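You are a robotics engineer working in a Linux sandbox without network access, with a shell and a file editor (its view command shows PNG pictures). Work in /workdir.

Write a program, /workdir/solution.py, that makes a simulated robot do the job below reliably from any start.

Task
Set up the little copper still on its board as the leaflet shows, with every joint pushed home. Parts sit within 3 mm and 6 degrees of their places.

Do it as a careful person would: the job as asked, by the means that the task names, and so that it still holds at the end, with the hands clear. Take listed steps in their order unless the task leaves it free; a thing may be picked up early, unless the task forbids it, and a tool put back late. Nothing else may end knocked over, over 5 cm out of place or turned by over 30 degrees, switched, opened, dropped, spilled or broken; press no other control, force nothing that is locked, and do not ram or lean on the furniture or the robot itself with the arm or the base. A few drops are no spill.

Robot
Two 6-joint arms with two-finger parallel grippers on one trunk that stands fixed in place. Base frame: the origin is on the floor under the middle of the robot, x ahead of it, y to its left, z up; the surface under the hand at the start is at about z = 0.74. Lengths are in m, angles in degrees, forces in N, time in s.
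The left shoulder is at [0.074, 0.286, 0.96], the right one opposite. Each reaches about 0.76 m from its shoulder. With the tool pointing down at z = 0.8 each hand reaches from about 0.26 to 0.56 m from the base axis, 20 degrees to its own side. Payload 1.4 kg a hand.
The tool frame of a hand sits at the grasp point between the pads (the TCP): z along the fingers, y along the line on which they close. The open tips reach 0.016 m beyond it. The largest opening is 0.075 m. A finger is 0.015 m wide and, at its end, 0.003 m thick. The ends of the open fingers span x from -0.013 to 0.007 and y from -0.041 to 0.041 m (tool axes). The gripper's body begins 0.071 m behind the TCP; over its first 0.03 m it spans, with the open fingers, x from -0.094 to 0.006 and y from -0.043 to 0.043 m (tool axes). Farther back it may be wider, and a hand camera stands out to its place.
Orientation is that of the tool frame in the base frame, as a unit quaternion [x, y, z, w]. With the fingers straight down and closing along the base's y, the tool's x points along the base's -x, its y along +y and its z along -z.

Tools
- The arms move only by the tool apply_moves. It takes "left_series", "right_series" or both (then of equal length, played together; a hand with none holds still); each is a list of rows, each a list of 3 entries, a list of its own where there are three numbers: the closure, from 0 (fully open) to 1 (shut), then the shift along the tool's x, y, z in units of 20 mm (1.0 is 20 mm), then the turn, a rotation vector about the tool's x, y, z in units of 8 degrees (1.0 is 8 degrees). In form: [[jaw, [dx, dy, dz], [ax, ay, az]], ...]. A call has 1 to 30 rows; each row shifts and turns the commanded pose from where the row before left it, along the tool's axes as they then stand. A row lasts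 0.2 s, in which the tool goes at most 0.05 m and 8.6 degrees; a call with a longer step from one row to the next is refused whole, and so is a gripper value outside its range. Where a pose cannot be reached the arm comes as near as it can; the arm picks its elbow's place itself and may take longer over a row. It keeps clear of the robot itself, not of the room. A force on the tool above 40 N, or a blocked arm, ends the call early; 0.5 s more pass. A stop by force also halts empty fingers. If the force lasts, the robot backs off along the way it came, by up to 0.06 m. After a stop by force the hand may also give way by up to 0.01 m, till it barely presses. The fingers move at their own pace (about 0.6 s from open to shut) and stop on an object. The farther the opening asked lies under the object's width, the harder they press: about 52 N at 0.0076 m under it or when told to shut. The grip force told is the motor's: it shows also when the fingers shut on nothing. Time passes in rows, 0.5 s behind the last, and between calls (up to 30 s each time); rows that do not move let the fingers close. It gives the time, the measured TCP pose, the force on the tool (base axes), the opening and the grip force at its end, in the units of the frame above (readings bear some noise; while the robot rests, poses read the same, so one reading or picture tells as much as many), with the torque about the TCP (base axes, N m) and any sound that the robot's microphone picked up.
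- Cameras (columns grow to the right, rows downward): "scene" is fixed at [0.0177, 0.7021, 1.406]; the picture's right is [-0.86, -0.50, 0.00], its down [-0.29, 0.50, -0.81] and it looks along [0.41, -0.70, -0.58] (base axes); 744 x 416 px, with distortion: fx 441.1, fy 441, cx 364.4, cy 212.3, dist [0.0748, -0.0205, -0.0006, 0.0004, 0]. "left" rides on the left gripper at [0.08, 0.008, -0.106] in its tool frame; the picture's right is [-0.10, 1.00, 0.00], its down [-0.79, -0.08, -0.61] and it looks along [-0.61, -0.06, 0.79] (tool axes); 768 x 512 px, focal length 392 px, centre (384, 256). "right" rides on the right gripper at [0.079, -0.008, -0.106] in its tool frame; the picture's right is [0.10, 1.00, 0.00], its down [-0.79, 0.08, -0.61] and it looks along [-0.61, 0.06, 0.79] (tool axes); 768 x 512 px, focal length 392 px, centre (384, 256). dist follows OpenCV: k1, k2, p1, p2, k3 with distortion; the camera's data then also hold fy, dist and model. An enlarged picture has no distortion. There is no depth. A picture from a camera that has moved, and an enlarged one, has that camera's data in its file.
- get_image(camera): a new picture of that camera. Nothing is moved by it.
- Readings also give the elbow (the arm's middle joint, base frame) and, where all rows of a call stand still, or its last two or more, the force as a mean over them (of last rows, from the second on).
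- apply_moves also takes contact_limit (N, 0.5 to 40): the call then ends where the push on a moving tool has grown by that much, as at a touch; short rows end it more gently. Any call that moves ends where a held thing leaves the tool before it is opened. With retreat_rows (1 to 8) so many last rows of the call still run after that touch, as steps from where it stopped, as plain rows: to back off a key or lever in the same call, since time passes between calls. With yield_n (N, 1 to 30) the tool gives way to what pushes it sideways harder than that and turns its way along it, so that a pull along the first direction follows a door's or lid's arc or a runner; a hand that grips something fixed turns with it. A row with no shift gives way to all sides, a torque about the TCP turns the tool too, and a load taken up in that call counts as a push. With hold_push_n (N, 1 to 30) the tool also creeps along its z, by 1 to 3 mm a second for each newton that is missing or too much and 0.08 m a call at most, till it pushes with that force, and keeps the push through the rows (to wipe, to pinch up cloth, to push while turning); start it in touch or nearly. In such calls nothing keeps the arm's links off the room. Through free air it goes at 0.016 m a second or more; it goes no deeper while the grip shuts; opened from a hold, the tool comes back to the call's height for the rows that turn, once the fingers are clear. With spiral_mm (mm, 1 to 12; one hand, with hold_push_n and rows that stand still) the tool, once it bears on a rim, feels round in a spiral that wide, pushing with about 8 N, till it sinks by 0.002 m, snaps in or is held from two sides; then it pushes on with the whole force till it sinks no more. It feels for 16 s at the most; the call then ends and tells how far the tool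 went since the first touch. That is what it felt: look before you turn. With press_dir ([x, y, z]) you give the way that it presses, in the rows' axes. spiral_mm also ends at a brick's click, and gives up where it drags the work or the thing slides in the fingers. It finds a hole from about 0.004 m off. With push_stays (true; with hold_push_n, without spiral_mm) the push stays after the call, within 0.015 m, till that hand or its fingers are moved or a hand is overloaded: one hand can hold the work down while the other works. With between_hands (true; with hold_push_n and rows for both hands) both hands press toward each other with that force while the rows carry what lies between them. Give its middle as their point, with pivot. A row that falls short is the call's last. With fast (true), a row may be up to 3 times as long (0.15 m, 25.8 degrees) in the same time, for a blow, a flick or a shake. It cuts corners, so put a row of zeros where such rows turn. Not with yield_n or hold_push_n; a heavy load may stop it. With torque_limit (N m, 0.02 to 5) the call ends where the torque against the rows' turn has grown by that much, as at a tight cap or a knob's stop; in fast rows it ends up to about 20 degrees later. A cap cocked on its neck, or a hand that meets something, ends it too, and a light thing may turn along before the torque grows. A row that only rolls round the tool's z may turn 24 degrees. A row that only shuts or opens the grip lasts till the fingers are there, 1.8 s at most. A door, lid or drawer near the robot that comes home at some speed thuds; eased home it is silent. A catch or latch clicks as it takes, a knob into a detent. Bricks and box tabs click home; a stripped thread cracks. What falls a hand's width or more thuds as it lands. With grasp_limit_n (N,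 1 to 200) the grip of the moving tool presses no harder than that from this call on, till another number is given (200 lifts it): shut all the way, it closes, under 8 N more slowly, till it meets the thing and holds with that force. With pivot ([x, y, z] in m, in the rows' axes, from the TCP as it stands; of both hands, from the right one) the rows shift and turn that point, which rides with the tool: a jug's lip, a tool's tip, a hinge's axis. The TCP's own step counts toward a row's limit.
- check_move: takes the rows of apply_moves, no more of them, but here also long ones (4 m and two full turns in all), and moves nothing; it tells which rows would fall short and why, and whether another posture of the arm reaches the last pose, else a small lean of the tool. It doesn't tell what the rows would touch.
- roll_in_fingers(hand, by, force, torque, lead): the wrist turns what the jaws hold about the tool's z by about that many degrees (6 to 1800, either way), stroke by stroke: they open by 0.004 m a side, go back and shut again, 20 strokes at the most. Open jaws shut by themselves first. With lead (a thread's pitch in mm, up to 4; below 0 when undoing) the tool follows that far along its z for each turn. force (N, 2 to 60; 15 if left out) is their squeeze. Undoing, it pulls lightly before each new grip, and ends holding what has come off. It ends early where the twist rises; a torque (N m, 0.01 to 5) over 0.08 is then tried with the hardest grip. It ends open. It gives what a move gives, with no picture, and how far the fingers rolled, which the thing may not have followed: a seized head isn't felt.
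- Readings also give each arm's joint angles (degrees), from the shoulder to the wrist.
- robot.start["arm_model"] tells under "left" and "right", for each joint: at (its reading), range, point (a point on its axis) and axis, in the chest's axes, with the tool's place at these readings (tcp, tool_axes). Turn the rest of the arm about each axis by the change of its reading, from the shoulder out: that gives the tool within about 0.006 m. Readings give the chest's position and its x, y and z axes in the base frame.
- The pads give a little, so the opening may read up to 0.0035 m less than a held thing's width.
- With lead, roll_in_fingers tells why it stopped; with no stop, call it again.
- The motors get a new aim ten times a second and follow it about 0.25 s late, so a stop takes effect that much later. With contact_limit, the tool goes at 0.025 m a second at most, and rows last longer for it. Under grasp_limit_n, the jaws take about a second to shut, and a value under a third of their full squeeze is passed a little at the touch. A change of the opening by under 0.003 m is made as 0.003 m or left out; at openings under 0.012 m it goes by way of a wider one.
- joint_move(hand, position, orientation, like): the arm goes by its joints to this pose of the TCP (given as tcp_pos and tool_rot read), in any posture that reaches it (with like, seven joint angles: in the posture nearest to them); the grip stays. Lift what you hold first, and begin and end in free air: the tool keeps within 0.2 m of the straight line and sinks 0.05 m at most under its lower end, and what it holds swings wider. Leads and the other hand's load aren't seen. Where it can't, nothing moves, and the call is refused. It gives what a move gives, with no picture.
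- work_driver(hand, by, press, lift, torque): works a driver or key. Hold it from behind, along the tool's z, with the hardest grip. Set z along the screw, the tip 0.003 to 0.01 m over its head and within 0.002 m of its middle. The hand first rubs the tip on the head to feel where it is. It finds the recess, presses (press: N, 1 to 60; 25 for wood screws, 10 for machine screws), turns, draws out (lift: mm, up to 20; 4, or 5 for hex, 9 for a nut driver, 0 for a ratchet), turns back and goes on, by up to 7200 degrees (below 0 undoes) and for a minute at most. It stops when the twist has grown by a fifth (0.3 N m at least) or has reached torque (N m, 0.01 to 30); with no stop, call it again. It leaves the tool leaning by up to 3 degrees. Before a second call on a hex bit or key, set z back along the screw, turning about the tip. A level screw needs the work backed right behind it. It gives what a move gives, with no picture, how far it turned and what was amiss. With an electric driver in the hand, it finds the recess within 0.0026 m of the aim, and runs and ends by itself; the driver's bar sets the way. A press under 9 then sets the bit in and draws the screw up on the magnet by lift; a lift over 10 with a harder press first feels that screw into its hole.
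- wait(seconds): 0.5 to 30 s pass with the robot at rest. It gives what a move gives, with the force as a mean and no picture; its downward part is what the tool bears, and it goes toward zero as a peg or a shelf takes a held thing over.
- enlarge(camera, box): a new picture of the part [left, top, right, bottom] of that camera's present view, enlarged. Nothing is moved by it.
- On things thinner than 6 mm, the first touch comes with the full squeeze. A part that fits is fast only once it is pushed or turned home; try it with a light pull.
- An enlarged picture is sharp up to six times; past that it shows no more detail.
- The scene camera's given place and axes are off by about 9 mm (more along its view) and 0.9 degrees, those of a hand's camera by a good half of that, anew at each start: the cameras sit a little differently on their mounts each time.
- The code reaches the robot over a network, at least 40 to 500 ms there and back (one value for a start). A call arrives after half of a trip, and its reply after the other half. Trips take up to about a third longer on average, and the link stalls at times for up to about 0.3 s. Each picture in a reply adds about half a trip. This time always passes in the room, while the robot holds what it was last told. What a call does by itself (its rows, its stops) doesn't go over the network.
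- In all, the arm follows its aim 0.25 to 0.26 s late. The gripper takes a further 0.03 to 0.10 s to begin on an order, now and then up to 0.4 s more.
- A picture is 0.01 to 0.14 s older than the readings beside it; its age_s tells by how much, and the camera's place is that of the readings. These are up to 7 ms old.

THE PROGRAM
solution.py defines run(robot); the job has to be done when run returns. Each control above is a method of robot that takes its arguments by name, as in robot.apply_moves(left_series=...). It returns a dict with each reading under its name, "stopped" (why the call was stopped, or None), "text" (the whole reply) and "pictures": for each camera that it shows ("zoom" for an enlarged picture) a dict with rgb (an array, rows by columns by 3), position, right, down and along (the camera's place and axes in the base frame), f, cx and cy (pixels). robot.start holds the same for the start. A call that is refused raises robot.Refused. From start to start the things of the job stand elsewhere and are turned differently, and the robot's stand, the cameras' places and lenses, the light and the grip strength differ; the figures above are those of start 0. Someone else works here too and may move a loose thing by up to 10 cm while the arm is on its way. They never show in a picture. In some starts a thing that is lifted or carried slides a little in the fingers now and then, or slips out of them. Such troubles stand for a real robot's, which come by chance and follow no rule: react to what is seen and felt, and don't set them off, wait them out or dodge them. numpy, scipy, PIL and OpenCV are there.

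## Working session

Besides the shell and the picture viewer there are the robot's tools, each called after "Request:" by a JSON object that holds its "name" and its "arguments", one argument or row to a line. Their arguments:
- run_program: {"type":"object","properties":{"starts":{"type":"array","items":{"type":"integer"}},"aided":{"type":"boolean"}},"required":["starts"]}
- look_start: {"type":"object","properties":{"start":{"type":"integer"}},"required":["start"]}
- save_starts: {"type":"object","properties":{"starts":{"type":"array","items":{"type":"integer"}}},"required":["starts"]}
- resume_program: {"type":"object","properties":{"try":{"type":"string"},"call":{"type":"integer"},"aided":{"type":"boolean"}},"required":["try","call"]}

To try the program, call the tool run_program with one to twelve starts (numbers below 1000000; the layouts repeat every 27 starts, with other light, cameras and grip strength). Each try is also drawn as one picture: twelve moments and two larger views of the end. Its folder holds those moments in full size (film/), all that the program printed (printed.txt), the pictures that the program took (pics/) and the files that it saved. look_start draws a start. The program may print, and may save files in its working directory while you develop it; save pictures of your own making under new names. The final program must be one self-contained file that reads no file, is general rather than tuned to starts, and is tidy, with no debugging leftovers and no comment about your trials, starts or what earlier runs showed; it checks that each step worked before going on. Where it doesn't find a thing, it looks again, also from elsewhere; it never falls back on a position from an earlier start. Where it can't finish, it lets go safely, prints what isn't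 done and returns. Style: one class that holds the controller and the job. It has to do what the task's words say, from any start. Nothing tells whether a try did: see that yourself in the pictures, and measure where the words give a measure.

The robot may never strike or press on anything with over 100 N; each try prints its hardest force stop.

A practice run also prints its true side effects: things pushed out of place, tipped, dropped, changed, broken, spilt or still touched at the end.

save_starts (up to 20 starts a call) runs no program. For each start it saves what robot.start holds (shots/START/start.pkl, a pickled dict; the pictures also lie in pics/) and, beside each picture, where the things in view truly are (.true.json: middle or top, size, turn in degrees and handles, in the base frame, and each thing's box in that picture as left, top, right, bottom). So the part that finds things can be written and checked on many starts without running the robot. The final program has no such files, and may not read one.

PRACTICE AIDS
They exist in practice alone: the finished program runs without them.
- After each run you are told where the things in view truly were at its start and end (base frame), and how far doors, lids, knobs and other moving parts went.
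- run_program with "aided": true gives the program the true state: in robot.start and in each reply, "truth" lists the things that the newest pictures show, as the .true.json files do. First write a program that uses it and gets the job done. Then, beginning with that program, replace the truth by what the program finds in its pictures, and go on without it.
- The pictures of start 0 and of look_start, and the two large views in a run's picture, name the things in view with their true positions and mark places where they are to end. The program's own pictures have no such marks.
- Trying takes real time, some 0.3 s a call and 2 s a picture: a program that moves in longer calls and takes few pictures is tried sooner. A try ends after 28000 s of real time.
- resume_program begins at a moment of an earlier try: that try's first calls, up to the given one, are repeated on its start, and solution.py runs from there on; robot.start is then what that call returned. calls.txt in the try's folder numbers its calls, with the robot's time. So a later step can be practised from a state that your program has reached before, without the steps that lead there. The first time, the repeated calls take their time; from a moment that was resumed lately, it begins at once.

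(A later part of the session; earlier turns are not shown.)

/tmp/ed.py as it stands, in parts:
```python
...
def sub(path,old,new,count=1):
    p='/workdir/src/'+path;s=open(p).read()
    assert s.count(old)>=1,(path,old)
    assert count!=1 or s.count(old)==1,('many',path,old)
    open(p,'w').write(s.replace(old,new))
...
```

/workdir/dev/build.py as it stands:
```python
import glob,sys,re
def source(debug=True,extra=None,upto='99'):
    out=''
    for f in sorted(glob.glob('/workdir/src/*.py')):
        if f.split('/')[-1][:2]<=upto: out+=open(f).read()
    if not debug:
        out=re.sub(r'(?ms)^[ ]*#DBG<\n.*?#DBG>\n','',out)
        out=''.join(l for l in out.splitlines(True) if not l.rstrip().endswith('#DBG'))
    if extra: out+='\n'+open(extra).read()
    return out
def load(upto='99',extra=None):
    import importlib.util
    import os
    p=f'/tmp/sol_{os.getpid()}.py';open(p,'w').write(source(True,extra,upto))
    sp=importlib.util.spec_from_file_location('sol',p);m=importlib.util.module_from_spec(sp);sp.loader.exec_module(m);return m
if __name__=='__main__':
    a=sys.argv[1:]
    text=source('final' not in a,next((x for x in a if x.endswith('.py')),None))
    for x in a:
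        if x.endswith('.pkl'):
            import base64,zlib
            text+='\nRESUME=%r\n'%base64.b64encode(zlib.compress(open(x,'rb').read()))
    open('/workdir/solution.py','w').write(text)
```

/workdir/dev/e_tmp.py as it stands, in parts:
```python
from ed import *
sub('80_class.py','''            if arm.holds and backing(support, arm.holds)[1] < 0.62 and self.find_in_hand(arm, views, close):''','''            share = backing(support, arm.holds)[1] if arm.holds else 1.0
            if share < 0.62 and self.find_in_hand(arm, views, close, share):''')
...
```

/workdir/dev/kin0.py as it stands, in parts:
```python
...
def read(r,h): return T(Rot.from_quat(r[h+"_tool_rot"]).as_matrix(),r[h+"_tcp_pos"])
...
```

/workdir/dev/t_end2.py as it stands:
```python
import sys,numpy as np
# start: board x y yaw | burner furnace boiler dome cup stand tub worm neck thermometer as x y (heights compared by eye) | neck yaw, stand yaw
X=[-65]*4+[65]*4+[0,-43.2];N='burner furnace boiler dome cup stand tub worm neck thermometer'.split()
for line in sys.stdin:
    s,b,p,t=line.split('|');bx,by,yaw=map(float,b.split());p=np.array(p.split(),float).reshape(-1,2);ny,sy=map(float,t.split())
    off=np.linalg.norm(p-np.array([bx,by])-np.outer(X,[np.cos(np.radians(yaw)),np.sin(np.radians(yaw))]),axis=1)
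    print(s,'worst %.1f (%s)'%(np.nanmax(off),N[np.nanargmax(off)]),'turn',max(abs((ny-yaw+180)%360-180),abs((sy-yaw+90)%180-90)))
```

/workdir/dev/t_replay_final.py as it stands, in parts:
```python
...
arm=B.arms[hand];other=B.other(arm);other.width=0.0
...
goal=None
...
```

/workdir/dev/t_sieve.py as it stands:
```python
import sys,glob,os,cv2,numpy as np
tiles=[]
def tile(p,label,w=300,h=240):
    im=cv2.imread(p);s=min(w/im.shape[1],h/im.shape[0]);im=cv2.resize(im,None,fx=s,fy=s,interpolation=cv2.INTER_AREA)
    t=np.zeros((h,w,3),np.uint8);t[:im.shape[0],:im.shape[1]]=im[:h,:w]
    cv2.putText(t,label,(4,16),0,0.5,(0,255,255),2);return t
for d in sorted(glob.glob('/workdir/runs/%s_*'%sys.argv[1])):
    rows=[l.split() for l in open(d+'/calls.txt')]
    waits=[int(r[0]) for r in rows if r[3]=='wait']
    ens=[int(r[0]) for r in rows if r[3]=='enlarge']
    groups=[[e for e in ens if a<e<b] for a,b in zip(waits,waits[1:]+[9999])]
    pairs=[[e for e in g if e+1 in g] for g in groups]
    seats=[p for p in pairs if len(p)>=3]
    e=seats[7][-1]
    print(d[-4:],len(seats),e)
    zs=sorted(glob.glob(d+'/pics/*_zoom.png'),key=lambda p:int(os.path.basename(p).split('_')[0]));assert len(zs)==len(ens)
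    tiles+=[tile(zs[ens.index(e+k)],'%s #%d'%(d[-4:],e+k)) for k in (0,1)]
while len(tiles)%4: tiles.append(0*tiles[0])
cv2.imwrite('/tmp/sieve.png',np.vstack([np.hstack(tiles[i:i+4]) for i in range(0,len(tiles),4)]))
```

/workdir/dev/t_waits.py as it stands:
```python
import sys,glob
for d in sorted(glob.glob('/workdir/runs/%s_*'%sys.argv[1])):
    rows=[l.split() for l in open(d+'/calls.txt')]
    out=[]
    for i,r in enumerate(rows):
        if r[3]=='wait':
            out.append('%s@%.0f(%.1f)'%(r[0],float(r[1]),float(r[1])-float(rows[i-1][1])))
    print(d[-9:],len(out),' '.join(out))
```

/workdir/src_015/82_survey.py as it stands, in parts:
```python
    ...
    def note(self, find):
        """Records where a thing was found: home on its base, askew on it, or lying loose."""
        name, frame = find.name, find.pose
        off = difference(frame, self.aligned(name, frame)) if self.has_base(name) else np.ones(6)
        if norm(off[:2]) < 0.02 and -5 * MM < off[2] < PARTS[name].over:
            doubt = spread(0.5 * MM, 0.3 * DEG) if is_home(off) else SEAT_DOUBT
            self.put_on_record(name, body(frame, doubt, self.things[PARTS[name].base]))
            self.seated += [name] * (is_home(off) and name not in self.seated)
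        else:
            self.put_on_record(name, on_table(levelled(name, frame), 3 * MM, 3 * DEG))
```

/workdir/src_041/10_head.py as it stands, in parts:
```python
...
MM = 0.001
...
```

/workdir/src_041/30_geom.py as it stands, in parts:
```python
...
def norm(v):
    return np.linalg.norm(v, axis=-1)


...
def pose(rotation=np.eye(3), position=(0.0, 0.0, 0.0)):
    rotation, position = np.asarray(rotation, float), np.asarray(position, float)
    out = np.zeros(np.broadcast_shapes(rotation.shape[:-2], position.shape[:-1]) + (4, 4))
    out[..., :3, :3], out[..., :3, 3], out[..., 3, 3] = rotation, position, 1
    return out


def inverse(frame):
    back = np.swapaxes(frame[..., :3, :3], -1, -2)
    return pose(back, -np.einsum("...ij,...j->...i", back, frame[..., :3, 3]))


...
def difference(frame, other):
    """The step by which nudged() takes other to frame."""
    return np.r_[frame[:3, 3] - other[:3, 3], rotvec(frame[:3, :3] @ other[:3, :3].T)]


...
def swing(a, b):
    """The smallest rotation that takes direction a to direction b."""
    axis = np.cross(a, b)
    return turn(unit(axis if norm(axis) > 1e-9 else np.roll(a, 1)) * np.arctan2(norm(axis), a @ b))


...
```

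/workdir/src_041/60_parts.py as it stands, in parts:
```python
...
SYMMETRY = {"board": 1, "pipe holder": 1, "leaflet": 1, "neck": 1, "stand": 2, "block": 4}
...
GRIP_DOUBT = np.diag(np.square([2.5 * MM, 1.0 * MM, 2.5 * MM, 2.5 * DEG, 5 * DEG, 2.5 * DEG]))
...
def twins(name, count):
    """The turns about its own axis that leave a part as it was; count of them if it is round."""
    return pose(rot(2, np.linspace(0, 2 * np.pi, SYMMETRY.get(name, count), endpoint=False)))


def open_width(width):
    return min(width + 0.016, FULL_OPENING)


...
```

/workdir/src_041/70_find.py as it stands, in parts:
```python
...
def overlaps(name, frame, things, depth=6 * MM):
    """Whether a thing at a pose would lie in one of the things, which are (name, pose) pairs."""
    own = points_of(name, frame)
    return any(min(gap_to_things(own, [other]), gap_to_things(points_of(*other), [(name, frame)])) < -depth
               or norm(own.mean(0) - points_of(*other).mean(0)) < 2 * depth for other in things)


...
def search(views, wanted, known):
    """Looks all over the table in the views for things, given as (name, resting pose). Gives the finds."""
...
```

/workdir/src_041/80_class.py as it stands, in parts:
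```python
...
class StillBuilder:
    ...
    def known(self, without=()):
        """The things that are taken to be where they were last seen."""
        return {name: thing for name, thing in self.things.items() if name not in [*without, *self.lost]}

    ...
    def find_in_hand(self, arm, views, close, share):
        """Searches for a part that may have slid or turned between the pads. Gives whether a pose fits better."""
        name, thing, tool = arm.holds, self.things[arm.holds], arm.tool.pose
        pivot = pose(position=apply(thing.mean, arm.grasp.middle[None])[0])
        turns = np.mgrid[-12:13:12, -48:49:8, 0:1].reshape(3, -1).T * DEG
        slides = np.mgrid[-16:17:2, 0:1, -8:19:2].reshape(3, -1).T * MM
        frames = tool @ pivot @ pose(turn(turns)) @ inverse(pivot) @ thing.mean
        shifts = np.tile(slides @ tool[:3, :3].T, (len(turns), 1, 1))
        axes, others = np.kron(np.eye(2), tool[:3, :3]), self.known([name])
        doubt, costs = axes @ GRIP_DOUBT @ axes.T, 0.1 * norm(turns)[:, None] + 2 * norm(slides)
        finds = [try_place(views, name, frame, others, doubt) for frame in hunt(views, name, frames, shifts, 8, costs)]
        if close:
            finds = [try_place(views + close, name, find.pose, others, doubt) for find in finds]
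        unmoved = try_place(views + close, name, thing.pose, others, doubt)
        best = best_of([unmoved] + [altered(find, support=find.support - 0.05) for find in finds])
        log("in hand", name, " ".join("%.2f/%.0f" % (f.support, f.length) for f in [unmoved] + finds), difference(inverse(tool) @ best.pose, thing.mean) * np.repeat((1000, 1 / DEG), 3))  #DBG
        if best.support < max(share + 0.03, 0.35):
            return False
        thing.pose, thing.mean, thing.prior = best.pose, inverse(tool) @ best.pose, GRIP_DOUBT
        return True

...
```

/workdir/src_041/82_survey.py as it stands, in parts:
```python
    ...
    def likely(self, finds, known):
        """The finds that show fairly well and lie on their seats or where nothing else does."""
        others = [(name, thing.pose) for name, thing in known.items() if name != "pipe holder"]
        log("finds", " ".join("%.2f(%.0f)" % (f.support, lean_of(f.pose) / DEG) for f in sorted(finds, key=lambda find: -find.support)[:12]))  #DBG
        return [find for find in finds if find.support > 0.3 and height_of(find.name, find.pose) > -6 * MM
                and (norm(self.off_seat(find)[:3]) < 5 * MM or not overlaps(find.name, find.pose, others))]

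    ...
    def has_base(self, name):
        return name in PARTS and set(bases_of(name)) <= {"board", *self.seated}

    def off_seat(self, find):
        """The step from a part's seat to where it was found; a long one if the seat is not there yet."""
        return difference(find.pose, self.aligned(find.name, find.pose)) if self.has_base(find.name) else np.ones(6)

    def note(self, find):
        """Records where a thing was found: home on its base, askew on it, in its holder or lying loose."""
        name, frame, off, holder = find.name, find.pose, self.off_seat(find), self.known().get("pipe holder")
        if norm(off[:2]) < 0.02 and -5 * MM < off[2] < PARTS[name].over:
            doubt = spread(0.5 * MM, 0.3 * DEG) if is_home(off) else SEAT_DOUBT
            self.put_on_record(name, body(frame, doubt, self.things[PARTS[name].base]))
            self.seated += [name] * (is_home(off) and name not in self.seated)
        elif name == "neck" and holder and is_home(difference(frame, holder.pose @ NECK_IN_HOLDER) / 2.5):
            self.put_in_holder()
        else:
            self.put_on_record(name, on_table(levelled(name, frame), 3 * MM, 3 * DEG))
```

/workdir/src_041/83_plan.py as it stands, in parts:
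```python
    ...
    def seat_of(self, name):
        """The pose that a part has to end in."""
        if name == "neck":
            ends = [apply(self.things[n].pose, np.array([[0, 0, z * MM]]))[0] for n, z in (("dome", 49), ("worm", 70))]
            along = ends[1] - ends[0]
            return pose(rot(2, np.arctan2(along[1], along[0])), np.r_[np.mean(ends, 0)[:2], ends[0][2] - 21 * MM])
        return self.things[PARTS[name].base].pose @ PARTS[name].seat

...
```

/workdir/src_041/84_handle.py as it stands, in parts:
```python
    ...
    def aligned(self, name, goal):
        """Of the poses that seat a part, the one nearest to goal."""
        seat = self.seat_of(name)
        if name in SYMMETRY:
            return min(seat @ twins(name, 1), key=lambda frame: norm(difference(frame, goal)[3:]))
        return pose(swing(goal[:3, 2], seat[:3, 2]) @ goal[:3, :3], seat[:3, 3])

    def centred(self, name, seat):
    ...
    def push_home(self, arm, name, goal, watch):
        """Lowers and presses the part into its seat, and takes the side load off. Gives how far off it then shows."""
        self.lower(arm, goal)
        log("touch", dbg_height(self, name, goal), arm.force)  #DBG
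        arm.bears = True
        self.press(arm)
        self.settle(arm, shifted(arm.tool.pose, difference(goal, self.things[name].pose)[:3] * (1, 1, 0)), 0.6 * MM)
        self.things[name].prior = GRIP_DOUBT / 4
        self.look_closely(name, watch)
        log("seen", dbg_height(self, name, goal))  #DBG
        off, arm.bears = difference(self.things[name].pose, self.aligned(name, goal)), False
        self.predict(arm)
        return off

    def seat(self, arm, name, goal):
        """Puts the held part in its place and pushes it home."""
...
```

```bash
cd /workdir/dev; cat > /tmp/e2.py <<'EOF'
from ed import *
sub('60_parts.py','''def open_width(width):''','''def nearest_twin(name, frame, near):
    """Of the poses in which a part looks as it does in frame, the one that is turned most like near."""
    if name in SYMMETRY:
        return min(frame @ twins(name, 1), key=lambda twin: norm(difference(twin, near)[3:]))
    return pose(swing(near[:3, 2], frame[:3, 2]) @ near[:3, :3], frame[:3, 3])


def open_width(width):''')
sub('84_handle.py','''        seat = self.seat_of(name)
        if name in SYMMETRY:
            return min(seat @ twins(name, 1), key=lambda frame: norm(difference(frame, goal)[3:]))
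        return pose(swing(goal[:3, 2], seat[:3, 2]) @ goal[:3, :3], seat[:3, 3])
''','''        return nearest_twin(name, self.seat_of(name), goal)
''')
sub('84_handle.py','''        off, arm.bears = difference(self.things[name].pose, self.aligned(name, goal)), False
''','''        off, arm.bears = self.off_seat(name, self.things[name].pose), False
''')
sub('80_class.py','''        thing.pose, thing.mean, thing.prior = best.pose, inverse(tool) @ best.pose, GRIP_DOUBT
''','''        thing.pose = nearest_twin(name, best.pose, thing.pose)
        thing.mean, thing.prior = inverse(tool) @ thing.pose, GRIP_DOUBT
''')
sub('82_survey.py','''    def off_seat(self, find):
        """The step from a part's seat to where it was found; a long one if the seat is not there yet."""
        return difference(find.pose, self.aligned(find.name, find.pose)) if self.has_base(find.name) else np.ones(6)
''','''    def off_seat(self, name, frame):
        """The step from a part's seat to a pose of it; a long one if the seat is not there yet."""
        return difference(frame, self.aligned(name, frame)) if self.has_base(name) else np.ones(6)
''')
sub('82_survey.py','''                and (norm(self.off_seat(find)[:3]) < 5 * MM or not overlaps(find.name, find.pose, others))]''',
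'''                and (norm(self.off_seat(find.name, find.pose)[:3]) < 5 * MM
                     or not overlaps(find.name, find.pose, others))]''')
sub('82_survey.py','''        name, frame, off, holder = find.name, find.pose, self.off_seat(find), self.known().get("pipe holder")
''','''        name, frame = find.name, find.pose
        off, holder = self.off_seat(name, frame), self.known().get("pipe holder")
''')
EOF
python3 /tmp/e2.py; grep -n "off_seat" ../src/*.py | cut -c1-160; python3 t_replay_final.py 044_start8014 046_start8014 cup right 71:l 71:l 84:l 100:p 108:l 125:p 133:l 149:p 2>&1 | grep -E "==>|Error|error" | sed -E 's/ +/ /g' | cut -c1-230 | tail -4
```

```text
../src/82_survey.py:215:                and (norm(self.off_seat(find.name, find.pose)[:3]) < 5 * MM
../src/82_survey.py:253:    def off_seat(self, name, frame):
../src/82_survey.py:260:        off, holder = self.off_seat(name, frame), self.known().get("pipe holder")
../src/84_handle.py:276:        off, arm.bears = self.off_seat(name, self.things[name].pose), False
==> 108 l off [ 0.29 1.2 13.41] [-0.28 0.3 0.12]
==> 125 p off [-0.63 -0.2 1.49] [-0.95 -1.54 0.68]
==> 133 l off [0.21 1.31 9.86] [ 0.54 -1.43 7.05]
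==> 149 p off [-0.47 -0.52 0.7 ] [-1.92 1.25 0.17]
```

```bash
cd /workdir; python3 - <<'EOF'
import glob,re,numpy as np
n=0;out=[]
for d in sorted(glob.glob('runs/03[0589]_*')+glob.glob('runs/041_*')):
    part=goal=None
    try: lines=open(d+'/log.txt').read().splitlines()
    except Exception: continue
    for l in lines:
        if m:=re.search(r'plan (\w+) (\w+) seat.*-> \[([^\]]+)\]',l): part,hand,q=m[1],m[2],m[3].split()
        if m:=re.search(r'touch off \[([^\]]+)\]',l): touch=np.array(m[1].split(),float)
        if m:=re.search(r'seen off \[([^\]]+)\] \[([^\]]+)\]',l):
            p,r=np.array(m[1].split(),float),np.array(m[2].split(),float);n+=1
            if p[2]>3 or np.hypot(*p[:2])>4 or np.linalg.norm(r)>6: out.append((d[5:],part,'elbow',q[2],touch,p,r))
print(n,len(out))
for o in out: print(*o)
EOF
```

```text
567 24
030_start2034 boiler elbow 59. [0.14 1.28 0.6 ] [-0.84  0.43  3.73] [-0.62  0.88  0.7 ]
030_start2035 boiler elbow 81. [-0.04  0.04  0.37] [ 0.24 -0.58  4.18] [0.5  0.68 0.06]
030_start2037 cup elbow 58. [1.12 0.14 3.38] [-1.08 -1.    5.56] [-0.3   0.87 -0.12]
030_start2038 dome elbow 62. [ 0.58 -0.28  0.86] [0.54 0.36 3.13] [-0.    0.04 -0.02]
035_start4020 tub elbow 48. [0.52 1.12 0.99] [ 0.59 -0.08  4.91] [ 0.1  -0.23 -0.36]
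035_start4021 boiler elbow 61. [1.79 0.46 0.54] [-0.68  1.43  3.14] [-0.18  1.36  0.24]
035_start4022 boiler elbow 71. [0.22 0.02 0.13] [0.27 0.01 5.02] [-0.16  0.51  0.16]
035_start4026 dome elbow 84. [ 2.52 -4.08  6.95] [-1.23  0.63  7.24] [-0.46 -0.25  0.18]
038_start5005 stand elbow 139. [0.43 2.8  7.44] [-0.   -1.17  9.36] [-0.71  0.68  0.95]
038_start5007 tub elbow 58. [ 0.64 -0.37  1.17] [-0.53 -0.1   4.13] [ 0.33 -0.34 -0.1 ]
038_start5013 cup elbow 123. [ 1.96  0.18 -0.54] [-0.6  -0.45  3.21] [-0.64  2.05 -7.35]
039_start6006 sieve elbow 71. [-0.53 -1.62 -0.69] [-0.19 -0.71  4.91] [0.26 0.14 0.13]
039_start6016 stand elbow 88. [1.93 1.1  6.72] [-0.52 -0.2   6.68] [ 0.51 -0.39  0.12]
039_start6016 stand elbow 88. [2.64 1.68 7.29] [ 0.01 -0.44  7.88] [0.66 0.05 0.55]
039_start6016 stand elbow 88. [2.48 1.18 7.29] [-0.12 -0.14  7.88] [ 0.55 -0.41  0.54]
039_start6016 sieve elbow 67. [ 0.73 -0.34  0.59] [ 0.62 -0.38  4.75] [0.44 0.5  0.08]
039_start6017 cup elbow 97. [ 0.12 -0.96 -0.51] [-0.8  -0.42  0.93] [-3.32  5.11  0.08]
039_start6019 boiler elbow 60. [ 0.15 -1.66  3.7 ] [-0.85  0.39  3.37] [-1.17  0.98 -0.58]
041_start7020 boiler elbow 55. [-0.29  0.72  0.23] [-1.01  1.5   6.81] [0.12 0.23 0.09]
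041_start7020 boiler elbow 55. [-0.17 -0.44 -0.51] [-0.13 -0.62  3.24] [-0.1  -0.07  0.75]
041_start7020 neck elbow 75. [ 0.22  0.33 -0.05] [ 0.62 -0.43  4.09] [-0.25  0.11 -0.01]
041_start7021 worm elbow 129. [-0.13  0.11  2.69] [ 0.95 -0.53  3.35] [ 1.68 -1.57 -0.19]
041_start7022 tub elbow 62. [-0.98  0.75  0.11] [-0.85  0.08  3.4 ] [ 0.51  0.35 -0.18]
041_start7023 sieve elbow 59. [ 0.98  0.34 -0.27] [ 0.79 -0.11  4.62] [0.13 0.33 0.14]
```

```bash
cd /workdir; python3 dev/build.py final; (cd dev; python3 lint.py | tail -4); grep -c "DBG\|dbg_\|log(" solution.py; diff final_042.py solution.py | grep -c '^[<>]'; cp solution.py final_047.py; cp -r src src_047; md5sum solution.py; python3 -c "import solution; print(solution.run)"; rm -rf __pycache__
```

```text
unused def __init__
unread attrs {None}
dbg []
2591 lines; >130: 0 >120: 0 max 120
0
29
93ac153ba2e86f253d0eec91abe15867  solution.py
<function run at 0x7f3b49d70860>
```

Request:
{"name": "run_program", "arguments": {
  "starts": [8021,8022,8023,8024,8025,8026,8027,8028,8029,8030]
}}

```text
start 8021: the program ran to its end; ended at 1388 s after 781 calls; force stops 0; side effects: none; picture: runs/047_start8021/film.png
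truly, at the start (base frame, m): still board middle [0.429, -0.044, 0.754], turned 26.0 degrees; spirit burner middle [0.192, 0.384, 0.758], turned 124.0 degrees; iron furnace middle [0.251, 0.216, 0.766], turned 37.0 degrees; copper boiler middle [0.418, 0.151, 0.778], turned -85.0 degrees; herb sieve middle [0.413, 0.439, 0.756], turned -144.0 degrees; copper dome middle [0.434, 0.329, 0.77], turned 86.0 degrees; tasting cup middle [0.341, -0.503, 0.761], turned -117.0 degrees; tub stand middle [0.312, -0.233, 0.772], turned -157.0 degrees; cooling tub middle [0.533, -0.266, 0.778], turned -39.0 degrees; copper worm middle [0.201, -0.502, 0.781], turned 132.0 degrees; swan neck middle [0.5, -0.411, 0.782], turned 146.0 degrees; thermometer holder middle [0.28, -0.475, 0.749], turned -90.0 degrees; pipe holder middle [0.501, -0.412, 0.759], turned 146.0 degrees
truly, at the end (base frame, m): still board middle [0.429, -0.044, 0.754], turned 26.0 degrees; spirit burner middle [0.371, -0.072, 0.775], turned -41.0 degrees; iron furnace middle [0.37, -0.072, 0.784], turned 5.0 degrees; copper boiler middle [0.37, -0.072, 0.838], turned -118.0 degrees; copper dome middle [0.37, -0.072, 0.898], turned 29.0 degrees; tasting cup middle [0.488, -0.016, 0.779], turned -40.0 degrees; tub stand middle [0.487, -0.015, 0.79], turned -154.0 degrees; cooling tub middle [0.487, -0.015, 0.852], turned -6.0 degrees; copper worm middle [0.487, -0.015, 0.867], turned -143.0 degrees; swan neck middle [0.429, -0.043, 0.932], turned 26.0 degrees; thermometer middle [0.389, -0.062, 0.968], turned -69.0 degrees; thermometer holder middle [0.28, -0.475, 0.749], turned -90.0 degrees
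The still is set up.

start 8022: the program ran to its end; ended at 1160 s after 781 calls; force stops 0; side effects: none; picture: runs/047_start8022/film.png
truly, at the start (base frame, m): still board middle [0.456, -0.073, 0.754], turned -95.0 degrees; spirit burner middle [0.293, 0.051, 0.758], turned -105.0 degrees; iron furnace middle [0.392, 0.176, 0.766], turned -16.0 degrees; copper boiler middle [0.542, 0.174, 0.778], turned -112.0 degrees; herb sieve middle [0.318, 0.371, 0.756], turned -45.0 degrees; copper dome middle [0.586, 0.025, 0.77], turned -74.0 degrees; tasting cup middle [0.332, -0.234, 0.761], turned -103.0 degrees; tub stand middle [0.48, -0.261, 0.772], turned 12.0 degrees; cooling tub middle [0.591, -0.116, 0.778], turned -93.0 degrees; copper worm middle [0.667, -0.473, 0.781], turned -22.0 degrees; swan neck middle [0.436, -0.396, 0.782], turned -172.0 degrees; thermometer middle [0.338, -0.316, 0.752], turned 32.0 degrees; pipe holder middle [0.436, -0.396, 0.759], turned -172.0 degrees; thermometer holder middle [0.38, -0.475, 0.749], turned -90.0 degrees
truly, at the end (base frame, m): still board middle [0.456, -0.073, 0.754], turned -95.0 degrees; spirit burner middle [0.462, -0.008, 0.775], turned -124.0 degrees; iron furnace middle [0.462, -0.008, 0.784], turned -31.0 degrees; copper boiler middle [0.462, -0.008, 0.838], turned -133.0 degrees; copper dome middle [0.461, -0.008, 0.898], turned -80.0 degrees; tasting cup middle [0.45, -0.137, 0.779], turned -93.0 degrees; tub stand middle [0.45, -0.138, 0.79], turned 85.0 degrees; cooling tub middle [0.45, -0.137, 0.852], turned -83.0 degrees; copper worm middle [0.45, -0.137, 0.867], turned 22.0 degrees; swan neck middle [0.456, -0.073, 0.932], turned -95.0 degrees; thermometer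 middle [0.459, -0.03, 0.968], turned 69.0 degrees; thermometer holder middle [0.38, -0.475, 0.749], turned -90.0 degrees; pipe holder middle [0.436, -0.396, 0.759], turned -172.0 degrees
The still is set up.

start 8023: the program ran to its end; ended at 1039 s after 718 calls; force stops 0; side effects: none; picture: runs/047_start8023/film.png
truly, at the start (base frame, m): still board middle [0.417, -0.097, 0.754], turned 95.0 degrees; spirit burner middle [0.552, -0.015, 0.758], turned 89.0 degrees; iron furnace middle [0.478, 0.136, 0.766], turned -73.0 degrees; copper boiler middle [0.474, 0.293, 0.778], turned 70.0 degrees; herb sieve middle [0.403, 0.448, 0.756], turned -143.0 degrees; copper dome middle [0.333, 0.236, 0.77], turned -33.0 degrees; tasting cup middle [0.509, -0.297, 0.761], turned -126.0 degrees; tub stand middle [0.633, -0.308, 0.772], turned -19.0 degrees; cooling tub middle [0.459, -0.573, 0.778], turned 141.0 degrees; copper worm middle [0.349, -0.28, 0.781], turned -165.0 degrees; swan neck middle [0.513, -0.412, 0.782], turned -168.0 degrees; thermometer middle [0.276, -0.44, 0.752], turned 66.0 degrees; pipe holder middle [0.514, -0.412, 0.759], turned -168.0 degrees; thermometer holder middle [0.38, -0.475, 0.749], turned -90.0 degrees
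truly, at the end (base frame, m): still board middle [0.417, -0.097, 0.754], turned 95.0 degrees; spirit burner middle [0.423, -0.161, 0.775], turned 82.0 degrees; iron furnace middle [0.423, -0.162, 0.784], turned -105.0 degrees; copper boiler middle [0.424, -0.162, 0.838], turned 15.0 degrees; copper dome middle [0.424, -0.162, 0.898], turned -73.0 degrees; tasting cup middle [0.412, -0.032, 0.779], turned -89.0 degrees; tub stand middle [0.412, -0.032, 0.79], turned 95.0 degrees; cooling tub middle [0.412, -0.032, 0.852], turned -147.0 degrees; copper worm middle [0.412, -0.032, 0.867], turned -131.0 degrees; swan neck middle [0.418, -0.096, 0.932], turned 95.0 degrees; thermometer middle [0.421, -0.14, 0.968], turned 150.0 degrees; thermometer holder middle [0.38, -0.475, 0.749], turned -90.0 degrees
The still is set up.

start 8024: the program ran to its end; ended at 1143 s after 711 calls; force stops 0; side effects: none; picture: runs/047_start8024/film.png
truly, at the start (base frame, m): still board middle [0.43, -0.038, 0.754], turned -75.0 degrees; spirit burner middle [0.216, -0.014, 0.758], turned -88.0 degrees; iron furnace middle [0.296, 0.289, 0.766], turned 166.0 degrees; copper boiler middle [0.416, 0.506, 0.778], turned -78.0 degrees; herb sieve middle [0.399, 0.179, 0.756], turned 20.0 degrees; copper dome middle [0.434, 0.329, 0.77], turned 55.0 degrees; tasting cup middle [0.374, -0.519, 0.761], turned 75.0 degrees; tub stand middle [0.238, -0.297, 0.772], turned -97.0 degrees; cooling tub middle [0.404, -0.244, 0.778], turned 101.0 degrees; copper worm middle [0.292, -0.488, 0.781], turned 160.0 degrees; swan neck middle [0.44, -0.372, 0.782], turned 162.0 degrees; thermometer middle [0.205, -0.197, 0.752], turned 62.0 degrees; pipe holder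 middle [0.441, -0.373, 0.759], turned 162.0 degrees; thermometer holder middle [0.28, -0.425, 0.749], turned -90.0 degrees; leaflet middle [0.698, 0.11, 0.873], turned -96.0 degrees
truly, at the end (base frame, m): still board middle [0.43, -0.038, 0.754], turned -75.0 degrees; spirit burner middle [0.413, 0.026, 0.775], turned -7.0 degrees; iron furnace middle [0.414, 0.025, 0.784], turned 124.0 degrees; copper boiler middle [0.413, 0.025, 0.838], turned -142.0 degrees; copper dome middle [0.414, 0.025, 0.898], turned 9.0 degrees; tasting cup middle [0.447, -0.101, 0.779], turned 119.0 degrees; tub stand middle [0.447, -0.1, 0.79], turned -74.0 degrees; cooling tub middle [0.448, -0.1, 0.852], turned 125.0 degrees; copper worm middle [0.448, -0.1, 0.867], turned -134.0 degrees; swan neck middle [0.431, -0.039, 0.932], turned -75.0 degrees; thermometer middle [0.42, 0.003, 0.968], turned 176.0 degrees; thermometer holder middle [0.28, -0.425, 0.749], turned -90.0 degrees; pipe holder middle [0.441, -0.373, 0.759], turned 162.0 degrees
The still is set up.

start 8025: the program ran to its end; ended at 1234 s after 856 calls; force stops 0; side effects: none; picture: runs/047_start8025/film.png
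truly, at the start (base frame, m): still board middle [0.397, 0.16, 0.754], turned -172.0 degrees; spirit burner middle [0.512, 0.47, 0.758], turned 137.0 degrees; iron furnace middle [0.337, 0.345, 0.766], turned 0.0 degrees; copper boiler middle [0.533, 0.334, 0.778], turned -81.0 degrees; herb sieve middle [0.61, 0.517, 0.756], turned 75.0 degrees; copper dome middle [0.483, 0.586, 0.77], turned -57.0 degrees; tasting cup middle [0.507, -0.362, 0.761], turned -134.0 degrees; tub stand middle [0.613, 0.069, 0.772], turned -50.0 degrees; cooling tub middle [0.551, -0.059, 0.778], turned -87.0 degrees; copper worm middle [0.322, -0.175, 0.781], turned -55.0 degrees; swan neck middle [0.494, -0.182, 0.782], turned 175.0 degrees; thermometer middle [0.741, -0.068, 0.752], turned -163.0 degrees; thermometer holder middle [0.38, -0.275, 0.749], turned -90.0 degrees; pipe holder middle [0.494, -0.182, 0.759], turned 175.0 degrees
truly, at the end (base frame, m): still board middle [0.397, 0.16, 0.754], turned -172.0 degrees; spirit burner middle [0.461, 0.169, 0.775], turned 98.0 degrees; iron furnace middle [0.462, 0.17, 0.784], turned -28.0 degrees; copper boiler middle [0.462, 0.169, 0.838], turned -105.0 degrees; copper dome middle [0.461, 0.17, 0.898], turned -115.0 degrees; tasting cup middle [0.332, 0.152, 0.779], turned -65.0 degrees; tub stand middle [0.333, 0.152, 0.79], turned 8.0 degrees; cooling tub middle [0.333, 0.152, 0.852], turned -61.0 degrees; copper worm middle [0.333, 0.152, 0.867], turned -21.0 degrees; swan neck middle [0.396, 0.16, 0.932], turned -172.0 degrees; thermometer middle [0.439, 0.166, 0.968], turned -142.0 degrees
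The still is set up.

start 8026: the program ran to its end; ended at 1442 s after 839 calls; force stops 0; side effects: none; picture: runs/047_start8026/film.png
truly, at the start (base frame, m): still board middle [0.344, -0.04, 0.754], turned -95.0 degrees; spirit burner middle [0.532, -0.019, 0.758], turned -44.0 degrees; iron furnace middle [0.499, -0.156, 0.766], turned 71.0 degrees; copper boiler middle [0.364, 0.19, 0.778], turned -6.0 degrees; herb sieve middle [0.217, 0.4, 0.756], turned -89.0 degrees; copper dome middle [0.554, 0.168, 0.77], turned -17.0 degrees; tasting cup middle [0.34, -0.572, 0.761], turned -62.0 degrees; tub stand middle [0.289, -0.254, 0.772], turned 71.0 degrees; cooling tub middle [0.494, -0.285, 0.778], turned 17.0 degrees; copper worm middle [0.443, -0.461, 0.781], turned -127.0 degrees; swan neck middle [0.291, -0.382, 0.782], turned 170.0 degrees; thermometer middle [0.194, -0.479, 0.752], turned 96.0 degrees; pipe holder middle [0.291, -0.382, 0.759], turned 170.0 degrees; thermometer holder middle [0.28, -0.475, 0.749], turned -90.0 degrees
truly, at the end (base frame, m): still board middle [0.344, -0.04, 0.754], turned -95.0 degrees; spirit burner middle [0.35, 0.025, 0.775], turned -27.0 degrees; iron furnace middle [0.35, 0.025, 0.784], turned 96.0 degrees; copper boiler middle [0.349, 0.025, 0.838], turned -29.0 degrees; copper dome middle [0.348, 0.025, 0.898], turned -51.0 degrees; tasting cup middle [0.339, -0.105, 0.779], turned 19.0 degrees; tub stand middle [0.339, -0.105, 0.79], turned 85.0 degrees; cooling tub middle [0.338, -0.105, 0.852], turned 47.0 degrees; copper worm middle [0.339, -0.105, 0.867], turned -67.0 degrees; swan neck middle [0.344, -0.04, 0.932], turned -95.0 degrees; thermometer middle [0.347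, 0.003, 0.968], turned 86.0 degrees; thermometer holder middle [0.28, -0.475, 0.749], turned -90.0 degrees; pipe holder middle [0.291, -0.382, 0.759], turned 170.0 degrees
The still is set up.

start 8027: the program ran to its end; ended at 1097 s after 773 calls; force stops 0; side effects: none; picture: runs/047_start8027/film.png
truly, at the start (base frame, m): still board middle [0.336, 0.055, 0.754], turned 167.0 degrees; spirit burner middle [0.299, 0.493, 0.758], turned -52.0 degrees; iron furnace middle [0.325, 0.289, 0.766], turned -62.0 degrees; copper boiler middle [0.609, 0.305, 0.778], turned -140.0 degrees; herb sieve middle [0.458, 0.413, 0.756], turned -49.0 degrees; copper dome middle [0.536, -0.072, 0.77], turned 170.0 degrees; tasting cup middle [0.367, -0.439, 0.761], turned 99.0 degrees; tub stand middle [0.231, -0.207, 0.772], turned 172.0 degrees; cooling tub middle [0.643, -0.366, 0.778], turned -109.0 degrees; copper worm middle [0.188, -0.391, 0.781], turned -82.0 degrees; swan neck middle [0.462, -0.27, 0.782], turned -161.0 degrees; thermometer middle [0.362, -0.095, 0.752], turned -104.0 degrees; pipe holder middle [0.462, -0.27, 0.759], turned -161.0 degrees; thermometer holder middle [0.28, -0.425, 0.749], turned -90.0 degrees; leaflet middle [0.715, -0.047, 0.873], turned -88.0 degrees; white cachaca bottle middle [0.745, -0.52, 0.877], turned -90.0 degrees
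truly, at the end (base frame, m): still board middle [0.336, 0.055, 0.754], turned 167.0 degrees; spirit burner middle [0.399, 0.04, 0.775], turned -127.0 degrees; iron furnace middle [0.399, 0.04, 0.784], turned -100.0 degrees; copper boiler middle [0.399, 0.039, 0.838], turned -175.0 degrees; copper dome middle [0.4, 0.039, 0.898], turned -174.0 degrees; tasting cup middle [0.273, 0.069, 0.779], turned 179.0 degrees; tub stand middle [0.272, 0.07, 0.79], turned 167.0 degrees; cooling tub middle [0.273, 0.07, 0.852], turned -46.0 degrees; copper worm middle [0.273, 0.069, 0.867], turned 106.0 degrees; swan neck middle [0.336, 0.054, 0.932], turned 166.0 degrees; thermometer middle [0.378, 0.043, 0.968], turned -88.0 degrees; thermometer holder middle [0.28, -0.425, 0.749], turned -90.0 degrees
The still is set up.

start 8028: the program ran to its end; ended at 1154 s after 766 calls; force stops 0; side effects: none; picture: runs/047_start8028/film.png
truly, at the start (base frame, m): still board middle [0.471, 0.024, 0.754], turned 93.0 degrees; spirit burner middle [0.374, 0.258, 0.758], turned -58.0 degrees; iron furnace middle [0.293, 0.142, 0.766], turned 149.0 degrees; copper boiler middle [0.57, 0.45, 0.778], turned 121.0 degrees; herb sieve middle [0.383, 0.46, 0.756], turned 177.0 degrees; copper dome middle [0.417, 0.354, 0.77], turned 118.0 degrees; tasting cup middle [0.469, -0.523, 0.761], turned -150.0 degrees; tub stand middle [0.274, -0.535, 0.772], turned 79.0 degrees; cooling tub middle [0.53, -0.214, 0.778], turned -118.0 degrees; copper worm middle [0.487, -0.342, 0.781], turned 115.0 degrees; swan neck middle [0.311, -0.329, 0.782], turned 152.0 degrees; thermometer middle [0.397, -0.446, 0.752], turned -57.0 degrees; thermometer holder middle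 [0.33, -0.425, 0.749], turned -90.0 degrees; pipe holder middle [0.311, -0.329, 0.759], turned 152.0 degrees
truly, at the end (base frame, m): still board middle [0.471, 0.024, 0.754], turned 93.0 degrees; spirit burner middle [0.474, -0.04, 0.775], turned -92.0 degrees; iron furnace middle [0.474, -0.041, 0.784], turned 123.0 degrees; copper boiler middle [0.474, -0.04, 0.838], turned 66.0 degrees; copper dome middle [0.475, -0.04, 0.898], turned 75.0 degrees; tasting cup middle [0.467, 0.089, 0.779], turned -79.0 degrees; tub stand middle [0.468, 0.089, 0.79], turned -87.0 degrees; cooling tub middle [0.467, 0.089, 0.852], turned -94.0 degrees; copper worm middle [0.467, 0.089, 0.867], turned 169.0 degrees; swan neck middle [0.471, 0.025, 0.932], turned 94.0 degrees; thermometer middle [0.474, -0.019, 0.968], turned 5.0 degrees; thermometer holder middle [0.33, -0.425, 0.749], turned -90.0 degrees; pipe holder middle [0.312, -0.329, 0.759], turned 152.0 degrees
The still is set up.

start 8029: the program ran to its end; ended at 1489 s after 907 calls; force stops 0; side effects: none; picture: runs/047_start8029/film.png
truly, at the start (base frame, m): still board middle [0.337, -0.113, 0.754], turned 72.0 degrees; spirit burner middle [0.499, 0.052, 0.758], turned 32.0 degrees; iron furnace middle [0.422, 0.186, 0.766], turned 155.0 degrees; copper boiler middle [0.621, 0.184, 0.778], turned -83.0 degrees; herb sieve middle [0.286, 0.177, 0.756], turned -112.0 degrees; copper dome middle [0.554, 0.293, 0.77], turned 89.0 degrees; tasting cup middle [0.552, -0.387, 0.761], turned -164.0 degrees; tub stand middle [0.609, -0.609, 0.772], turned -66.0 degrees; cooling tub middle [0.505, -0.21, 0.778], turned -166.0 degrees; copper worm middle [0.225, -0.468, 0.781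], turned 101.0 degrees; swan neck middle [0.321, -0.344, 0.782], turned -150.0 degrees; thermometer middle [0.395, -0.583, 0.752], turned 86.0 degrees; pipe holder middle [0.322, -0.343, 0.759], turned -150.0 degrees; thermometer holder middle [0.33, -0.525, 0.749], turned -90.0 degrees
truly, at the end (base frame, m): still board middle [0.338, -0.113, 0.754], turned 72.0 degrees; spirit burner middle [0.318, -0.175, 0.775], turned 33.0 degrees; iron furnace middle [0.316, -0.175, 0.784], turned 117.0 degrees; copper boiler middle [0.317, -0.174, 0.838], turned -134.0 degrees; copper dome middle [0.317, -0.175, 0.898], turned 29.0 degrees; tasting cup middle [0.358, -0.052, 0.779], turned -112.0 degrees; tub stand middle [0.358, -0.052, 0.79], turned 72.0 degrees; cooling tub middle [0.359, -0.052, 0.852], turned -140.0 degrees; copper worm middle [0.358, -0.052, 0.867], turned -170.0 degrees; swan neck middle [0.338, -0.114, 0.932], turned 71.0 degrees; thermometer middle [0.324, -0.155, 0.968], turned 155.0 degrees; thermometer holder middle [0.33, -0.525, 0.749], turned -90.0 degrees; pipe holder middle [0.322, -0.343, 0.759], turned -150.0 degrees
The still is set up.

start 8030: the program ran to its end; ended at 1323 s after 725 calls; force stops 0; side effects: none; picture: runs/047_start8030/film.png
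truly, at the start (base frame, m): still board middle [0.361, -0.036, 0.754], turned 83.0 degrees; spirit burner middle [0.379, 0.149, 0.758], turned -17.0 degrees; iron furnace middle [0.455, 0.377, 0.766], turned -164.0 degrees; copper boiler middle [0.569, 0.137, 0.778], turned -93.0 degrees; herb sieve middle [0.518, 0.251, 0.756], turned 22.0 degrees; copper dome middle [0.534, -0.116, 0.77], turned 38.0 degrees; tasting cup middle [0.533, -0.528, 0.761], turned 60.0 degrees; tub stand middle [0.278, -0.251, 0.772], turned -17.0 degrees; cooling tub middle [0.506, -0.235, 0.778], turned 164.0 degrees; copper worm middle [0.613, -0.571, 0.781], turned -44.0 degrees; swan neck middle [0.495, -0.404, 0.782], turned -169.0 degrees; thermometer middle [0.266, -0.333, 0.752], turned 26.0 degrees; thermometer holder middle [0.33, -0.525, 0.749], turned -90.0 degrees; pipe holder middle [0.496, -0.404, 0.759], turned -169.0 degrees
truly, at the end (base frame, m): still board middle [0.361, -0.036, 0.754], turned 83.0 degrees; spirit burner middle [0.353, -0.102, 0.775], turned -45.0 degrees; iron furnace middle [0.352, -0.101, 0.784], turned 136.0 degrees; copper boiler middle [0.352, -0.101, 0.838], turned -126.0 degrees; copper dome middle [0.352, -0.102, 0.898], turned 50.0 degrees; tasting cup middle [0.369, 0.027, 0.779], turned 129.0 degrees; tub stand middle [0.369, 0.028, 0.79], turned 83.0 degrees; cooling tub middle [0.37, 0.028, 0.852], turned -149.0 degrees; copper worm middle [0.37, 0.028, 0.867], turned 29.0 degrees; swan neck middle [0.361, -0.037, 0.932], turned 82.0 degrees; thermometer middle [0.355, -0.079, 0.968], turned 47.0 degrees; thermometer holder middle [0.33, -0.525, 0.749], turned -90.0 degrees
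The still is set up.
```

```bash
cd /workdir; md5sum solution.py final_047.py runs/047_start8021/solution.py; python3 dev/t_end2.py <<'EOF'
8021|429 -44 26|371 -72 370 -72 370 -72 370 -72 488 -16 487 -15 487 -15 487 -15 429 -43 389 -62|26 -154
8022|456 -73 -95|462 -8 462 -8 462 -8 461 -8 450 -137 450 -138 450 -137 450 -137 456 -73 459 -30|-95 85
8023|417 -97 95|423 -161 423 -162 424 -162 424 -162 412 -32 412 -32 412 -32 412 -32 418 -96 421 -140|95 95
8024|430 -38 -75|413 26 414 25 413 25 414 25 447 -101 447 -100 448 -100 448 -100 431 -39 420 3|-75 -74
8025|397 160 -172|461 169 462 170 462 169 461 170 332 152 333 152 333 152 333 152 396 160 439 166|-172 8
8026|344 -40 -95|350 25 350 25 349 25 348 25 339 -105 339 -105 338 -105 339 -105 344 -40 347 3|-95 85
8027|336 55 167|399 40 399 40 399 39 400 39 273 69 272 70 273 70 273 69 336 54 378 43|166 167
8028|471 24 93|474 -40 474 -41 474 -40 475 -40 467 89 468 89 467 89 467 89 471 25 474 -19|94 -87
8029|338 -113 72|318 -175 316 -175 317 -174 317 -175 358 -52 358 -52 359 -52 358 -52 338 -114 324 -155|71 72
8030|361 -36 83|353 -102 352 -101 352 -101 352 -102 369 27 369 28 370 28 370 28 361 -37 355 -79|82 83
EOF
python3 dev/t_waits.py 047; python3 dev/t_sieve.py 047 | tr '\n' ';'
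```

```text
93ac153ba2e86f253d0eec91abe15867  solution.py
93ac153ba2e86f253d0eec91abe15867  final_047.py
93ac153ba2e86f253d0eec91abe15867  runs/047_start8021/solution.py
8021 worst 1.5 (thermometer) turn 0.0
8022 worst 0.8 (cup) turn 0.0
8023 worst 1.4 (neck) turn 0.0
8024 worst 1.4 (tub) turn 1.0
8025 worst 1.2 (cup) turn 0.0
8026 worst 1.7 (dome) turn 0.0
8027 worst 2.3 (thermometer) turn 1.0
8028 worst 1.1 (dome) turn 1.0
8029 worst 1.9 (furnace) turn 1.0
8030 worst 1.8 (dome) turn 1.0
start8021 12 63@158(1.4) 129@273(1.4) 196@383(1.3) 249@474(1.4) 307@567(1.4) 365@657(1.3) 446@776(1.3) 502@876(1.4) 564@976(1.4) 633@1102(1.4) 650@1164(1.4) 717@1283(1.4)
start8022 13 59@140(1.1) 146@284(1.2) 200@354(1.2) 262@439(1.2) 336@535(1.2) 346@551(1.9) 359@569(1.2) 418@650(1.2) 476@727(1.2) 530@808(1.1) 594@896(1.2) 659@995(1.2) 711@1069(1.2)
start8023 11 61@140(1.1) 118@218(1.2) 179@291(1.1) 238@369(1.1) 304@460(1.1) 364@540(1.1) 424@622(1.1) 478@698(1.1) 536@780(1.1) 596@880(1.1) 656@962(1.1)
start8024 12 54@137(1.8) 88@196(1.2) 141@289(1.2) 203@374(1.2) 258@460(1.4) 311@541(1.2) 366@621(1.2) 423@703(1.2) 488@804(1.2) 548@886(1.2) 602@974(1.2) 655@1057(1.2)
start8025 12 62@139(1.0) 139@240(1.1) 198@319(1.1) 260@406(1.1) 323@484(1.1) 430@609(1.1) 494@693(1.1) 563@782(1.1) 625@861(1.1) 685@948(1.1) 751@1039(1.1) 799@1154(1.1)
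start8026 12 65@159(1.4) 123@263(1.3) 226@440(2.1) 259@521(1.4) 323@634(1.3) 385@728(1.3) 443@815(1.3) 511@916(1.3) 564@1007(1.3) 632@1112(1.3) 695@1218(1.3) 778@1344(1.3)
start8027 11 60@139(1.1) 128@233(1.2) 180@305(1.1) 245@392(1.1) 303@472(1.2) 370@560(1.1) 448@659(1.2) 511@749(1.1) 575@833(1.2) 647@930(1.1) 713@1017(1.2)
start8028 11 60@142(1.1) 129@237(1.1) 201@335(1.1) 275@456(1.2) 334@534(1.3) 401@620(1.1) 460@705(1.2) 517@786(1.2) 581@878(1.2) 641@976(1.1) 709@1073(1.2)
start8029 14 63@142(1.1) 117@222(1.8) 156@297(1.1) 216@375(1.1) 282@472(1.1) 340@556(1.1) 413@640(1.1) 474@720(1.1) 530@800(1.1) 596@886(1.0) 664@989(1.8) 754@1244(6.7) 785@1315(1.1) 848@1409(1.2)
start8030 12 61@159(1.4) 119@270(1.4) 180@371(1.4) 233@465(1.4) 294@576(1.4) 350@666(1.3) 415@770(1.4) 472@872(1.3) 533@971(1.4) 589@1077(1.4) 608@1128(1.4) 671@1234(1.4)
8021 11 552;8022 11 580;8023 11 522;8024 11 535;8025 11 611;8026 11 616;8027 11 561;8028 11 565;8029 11 582;8030 11 520;
```

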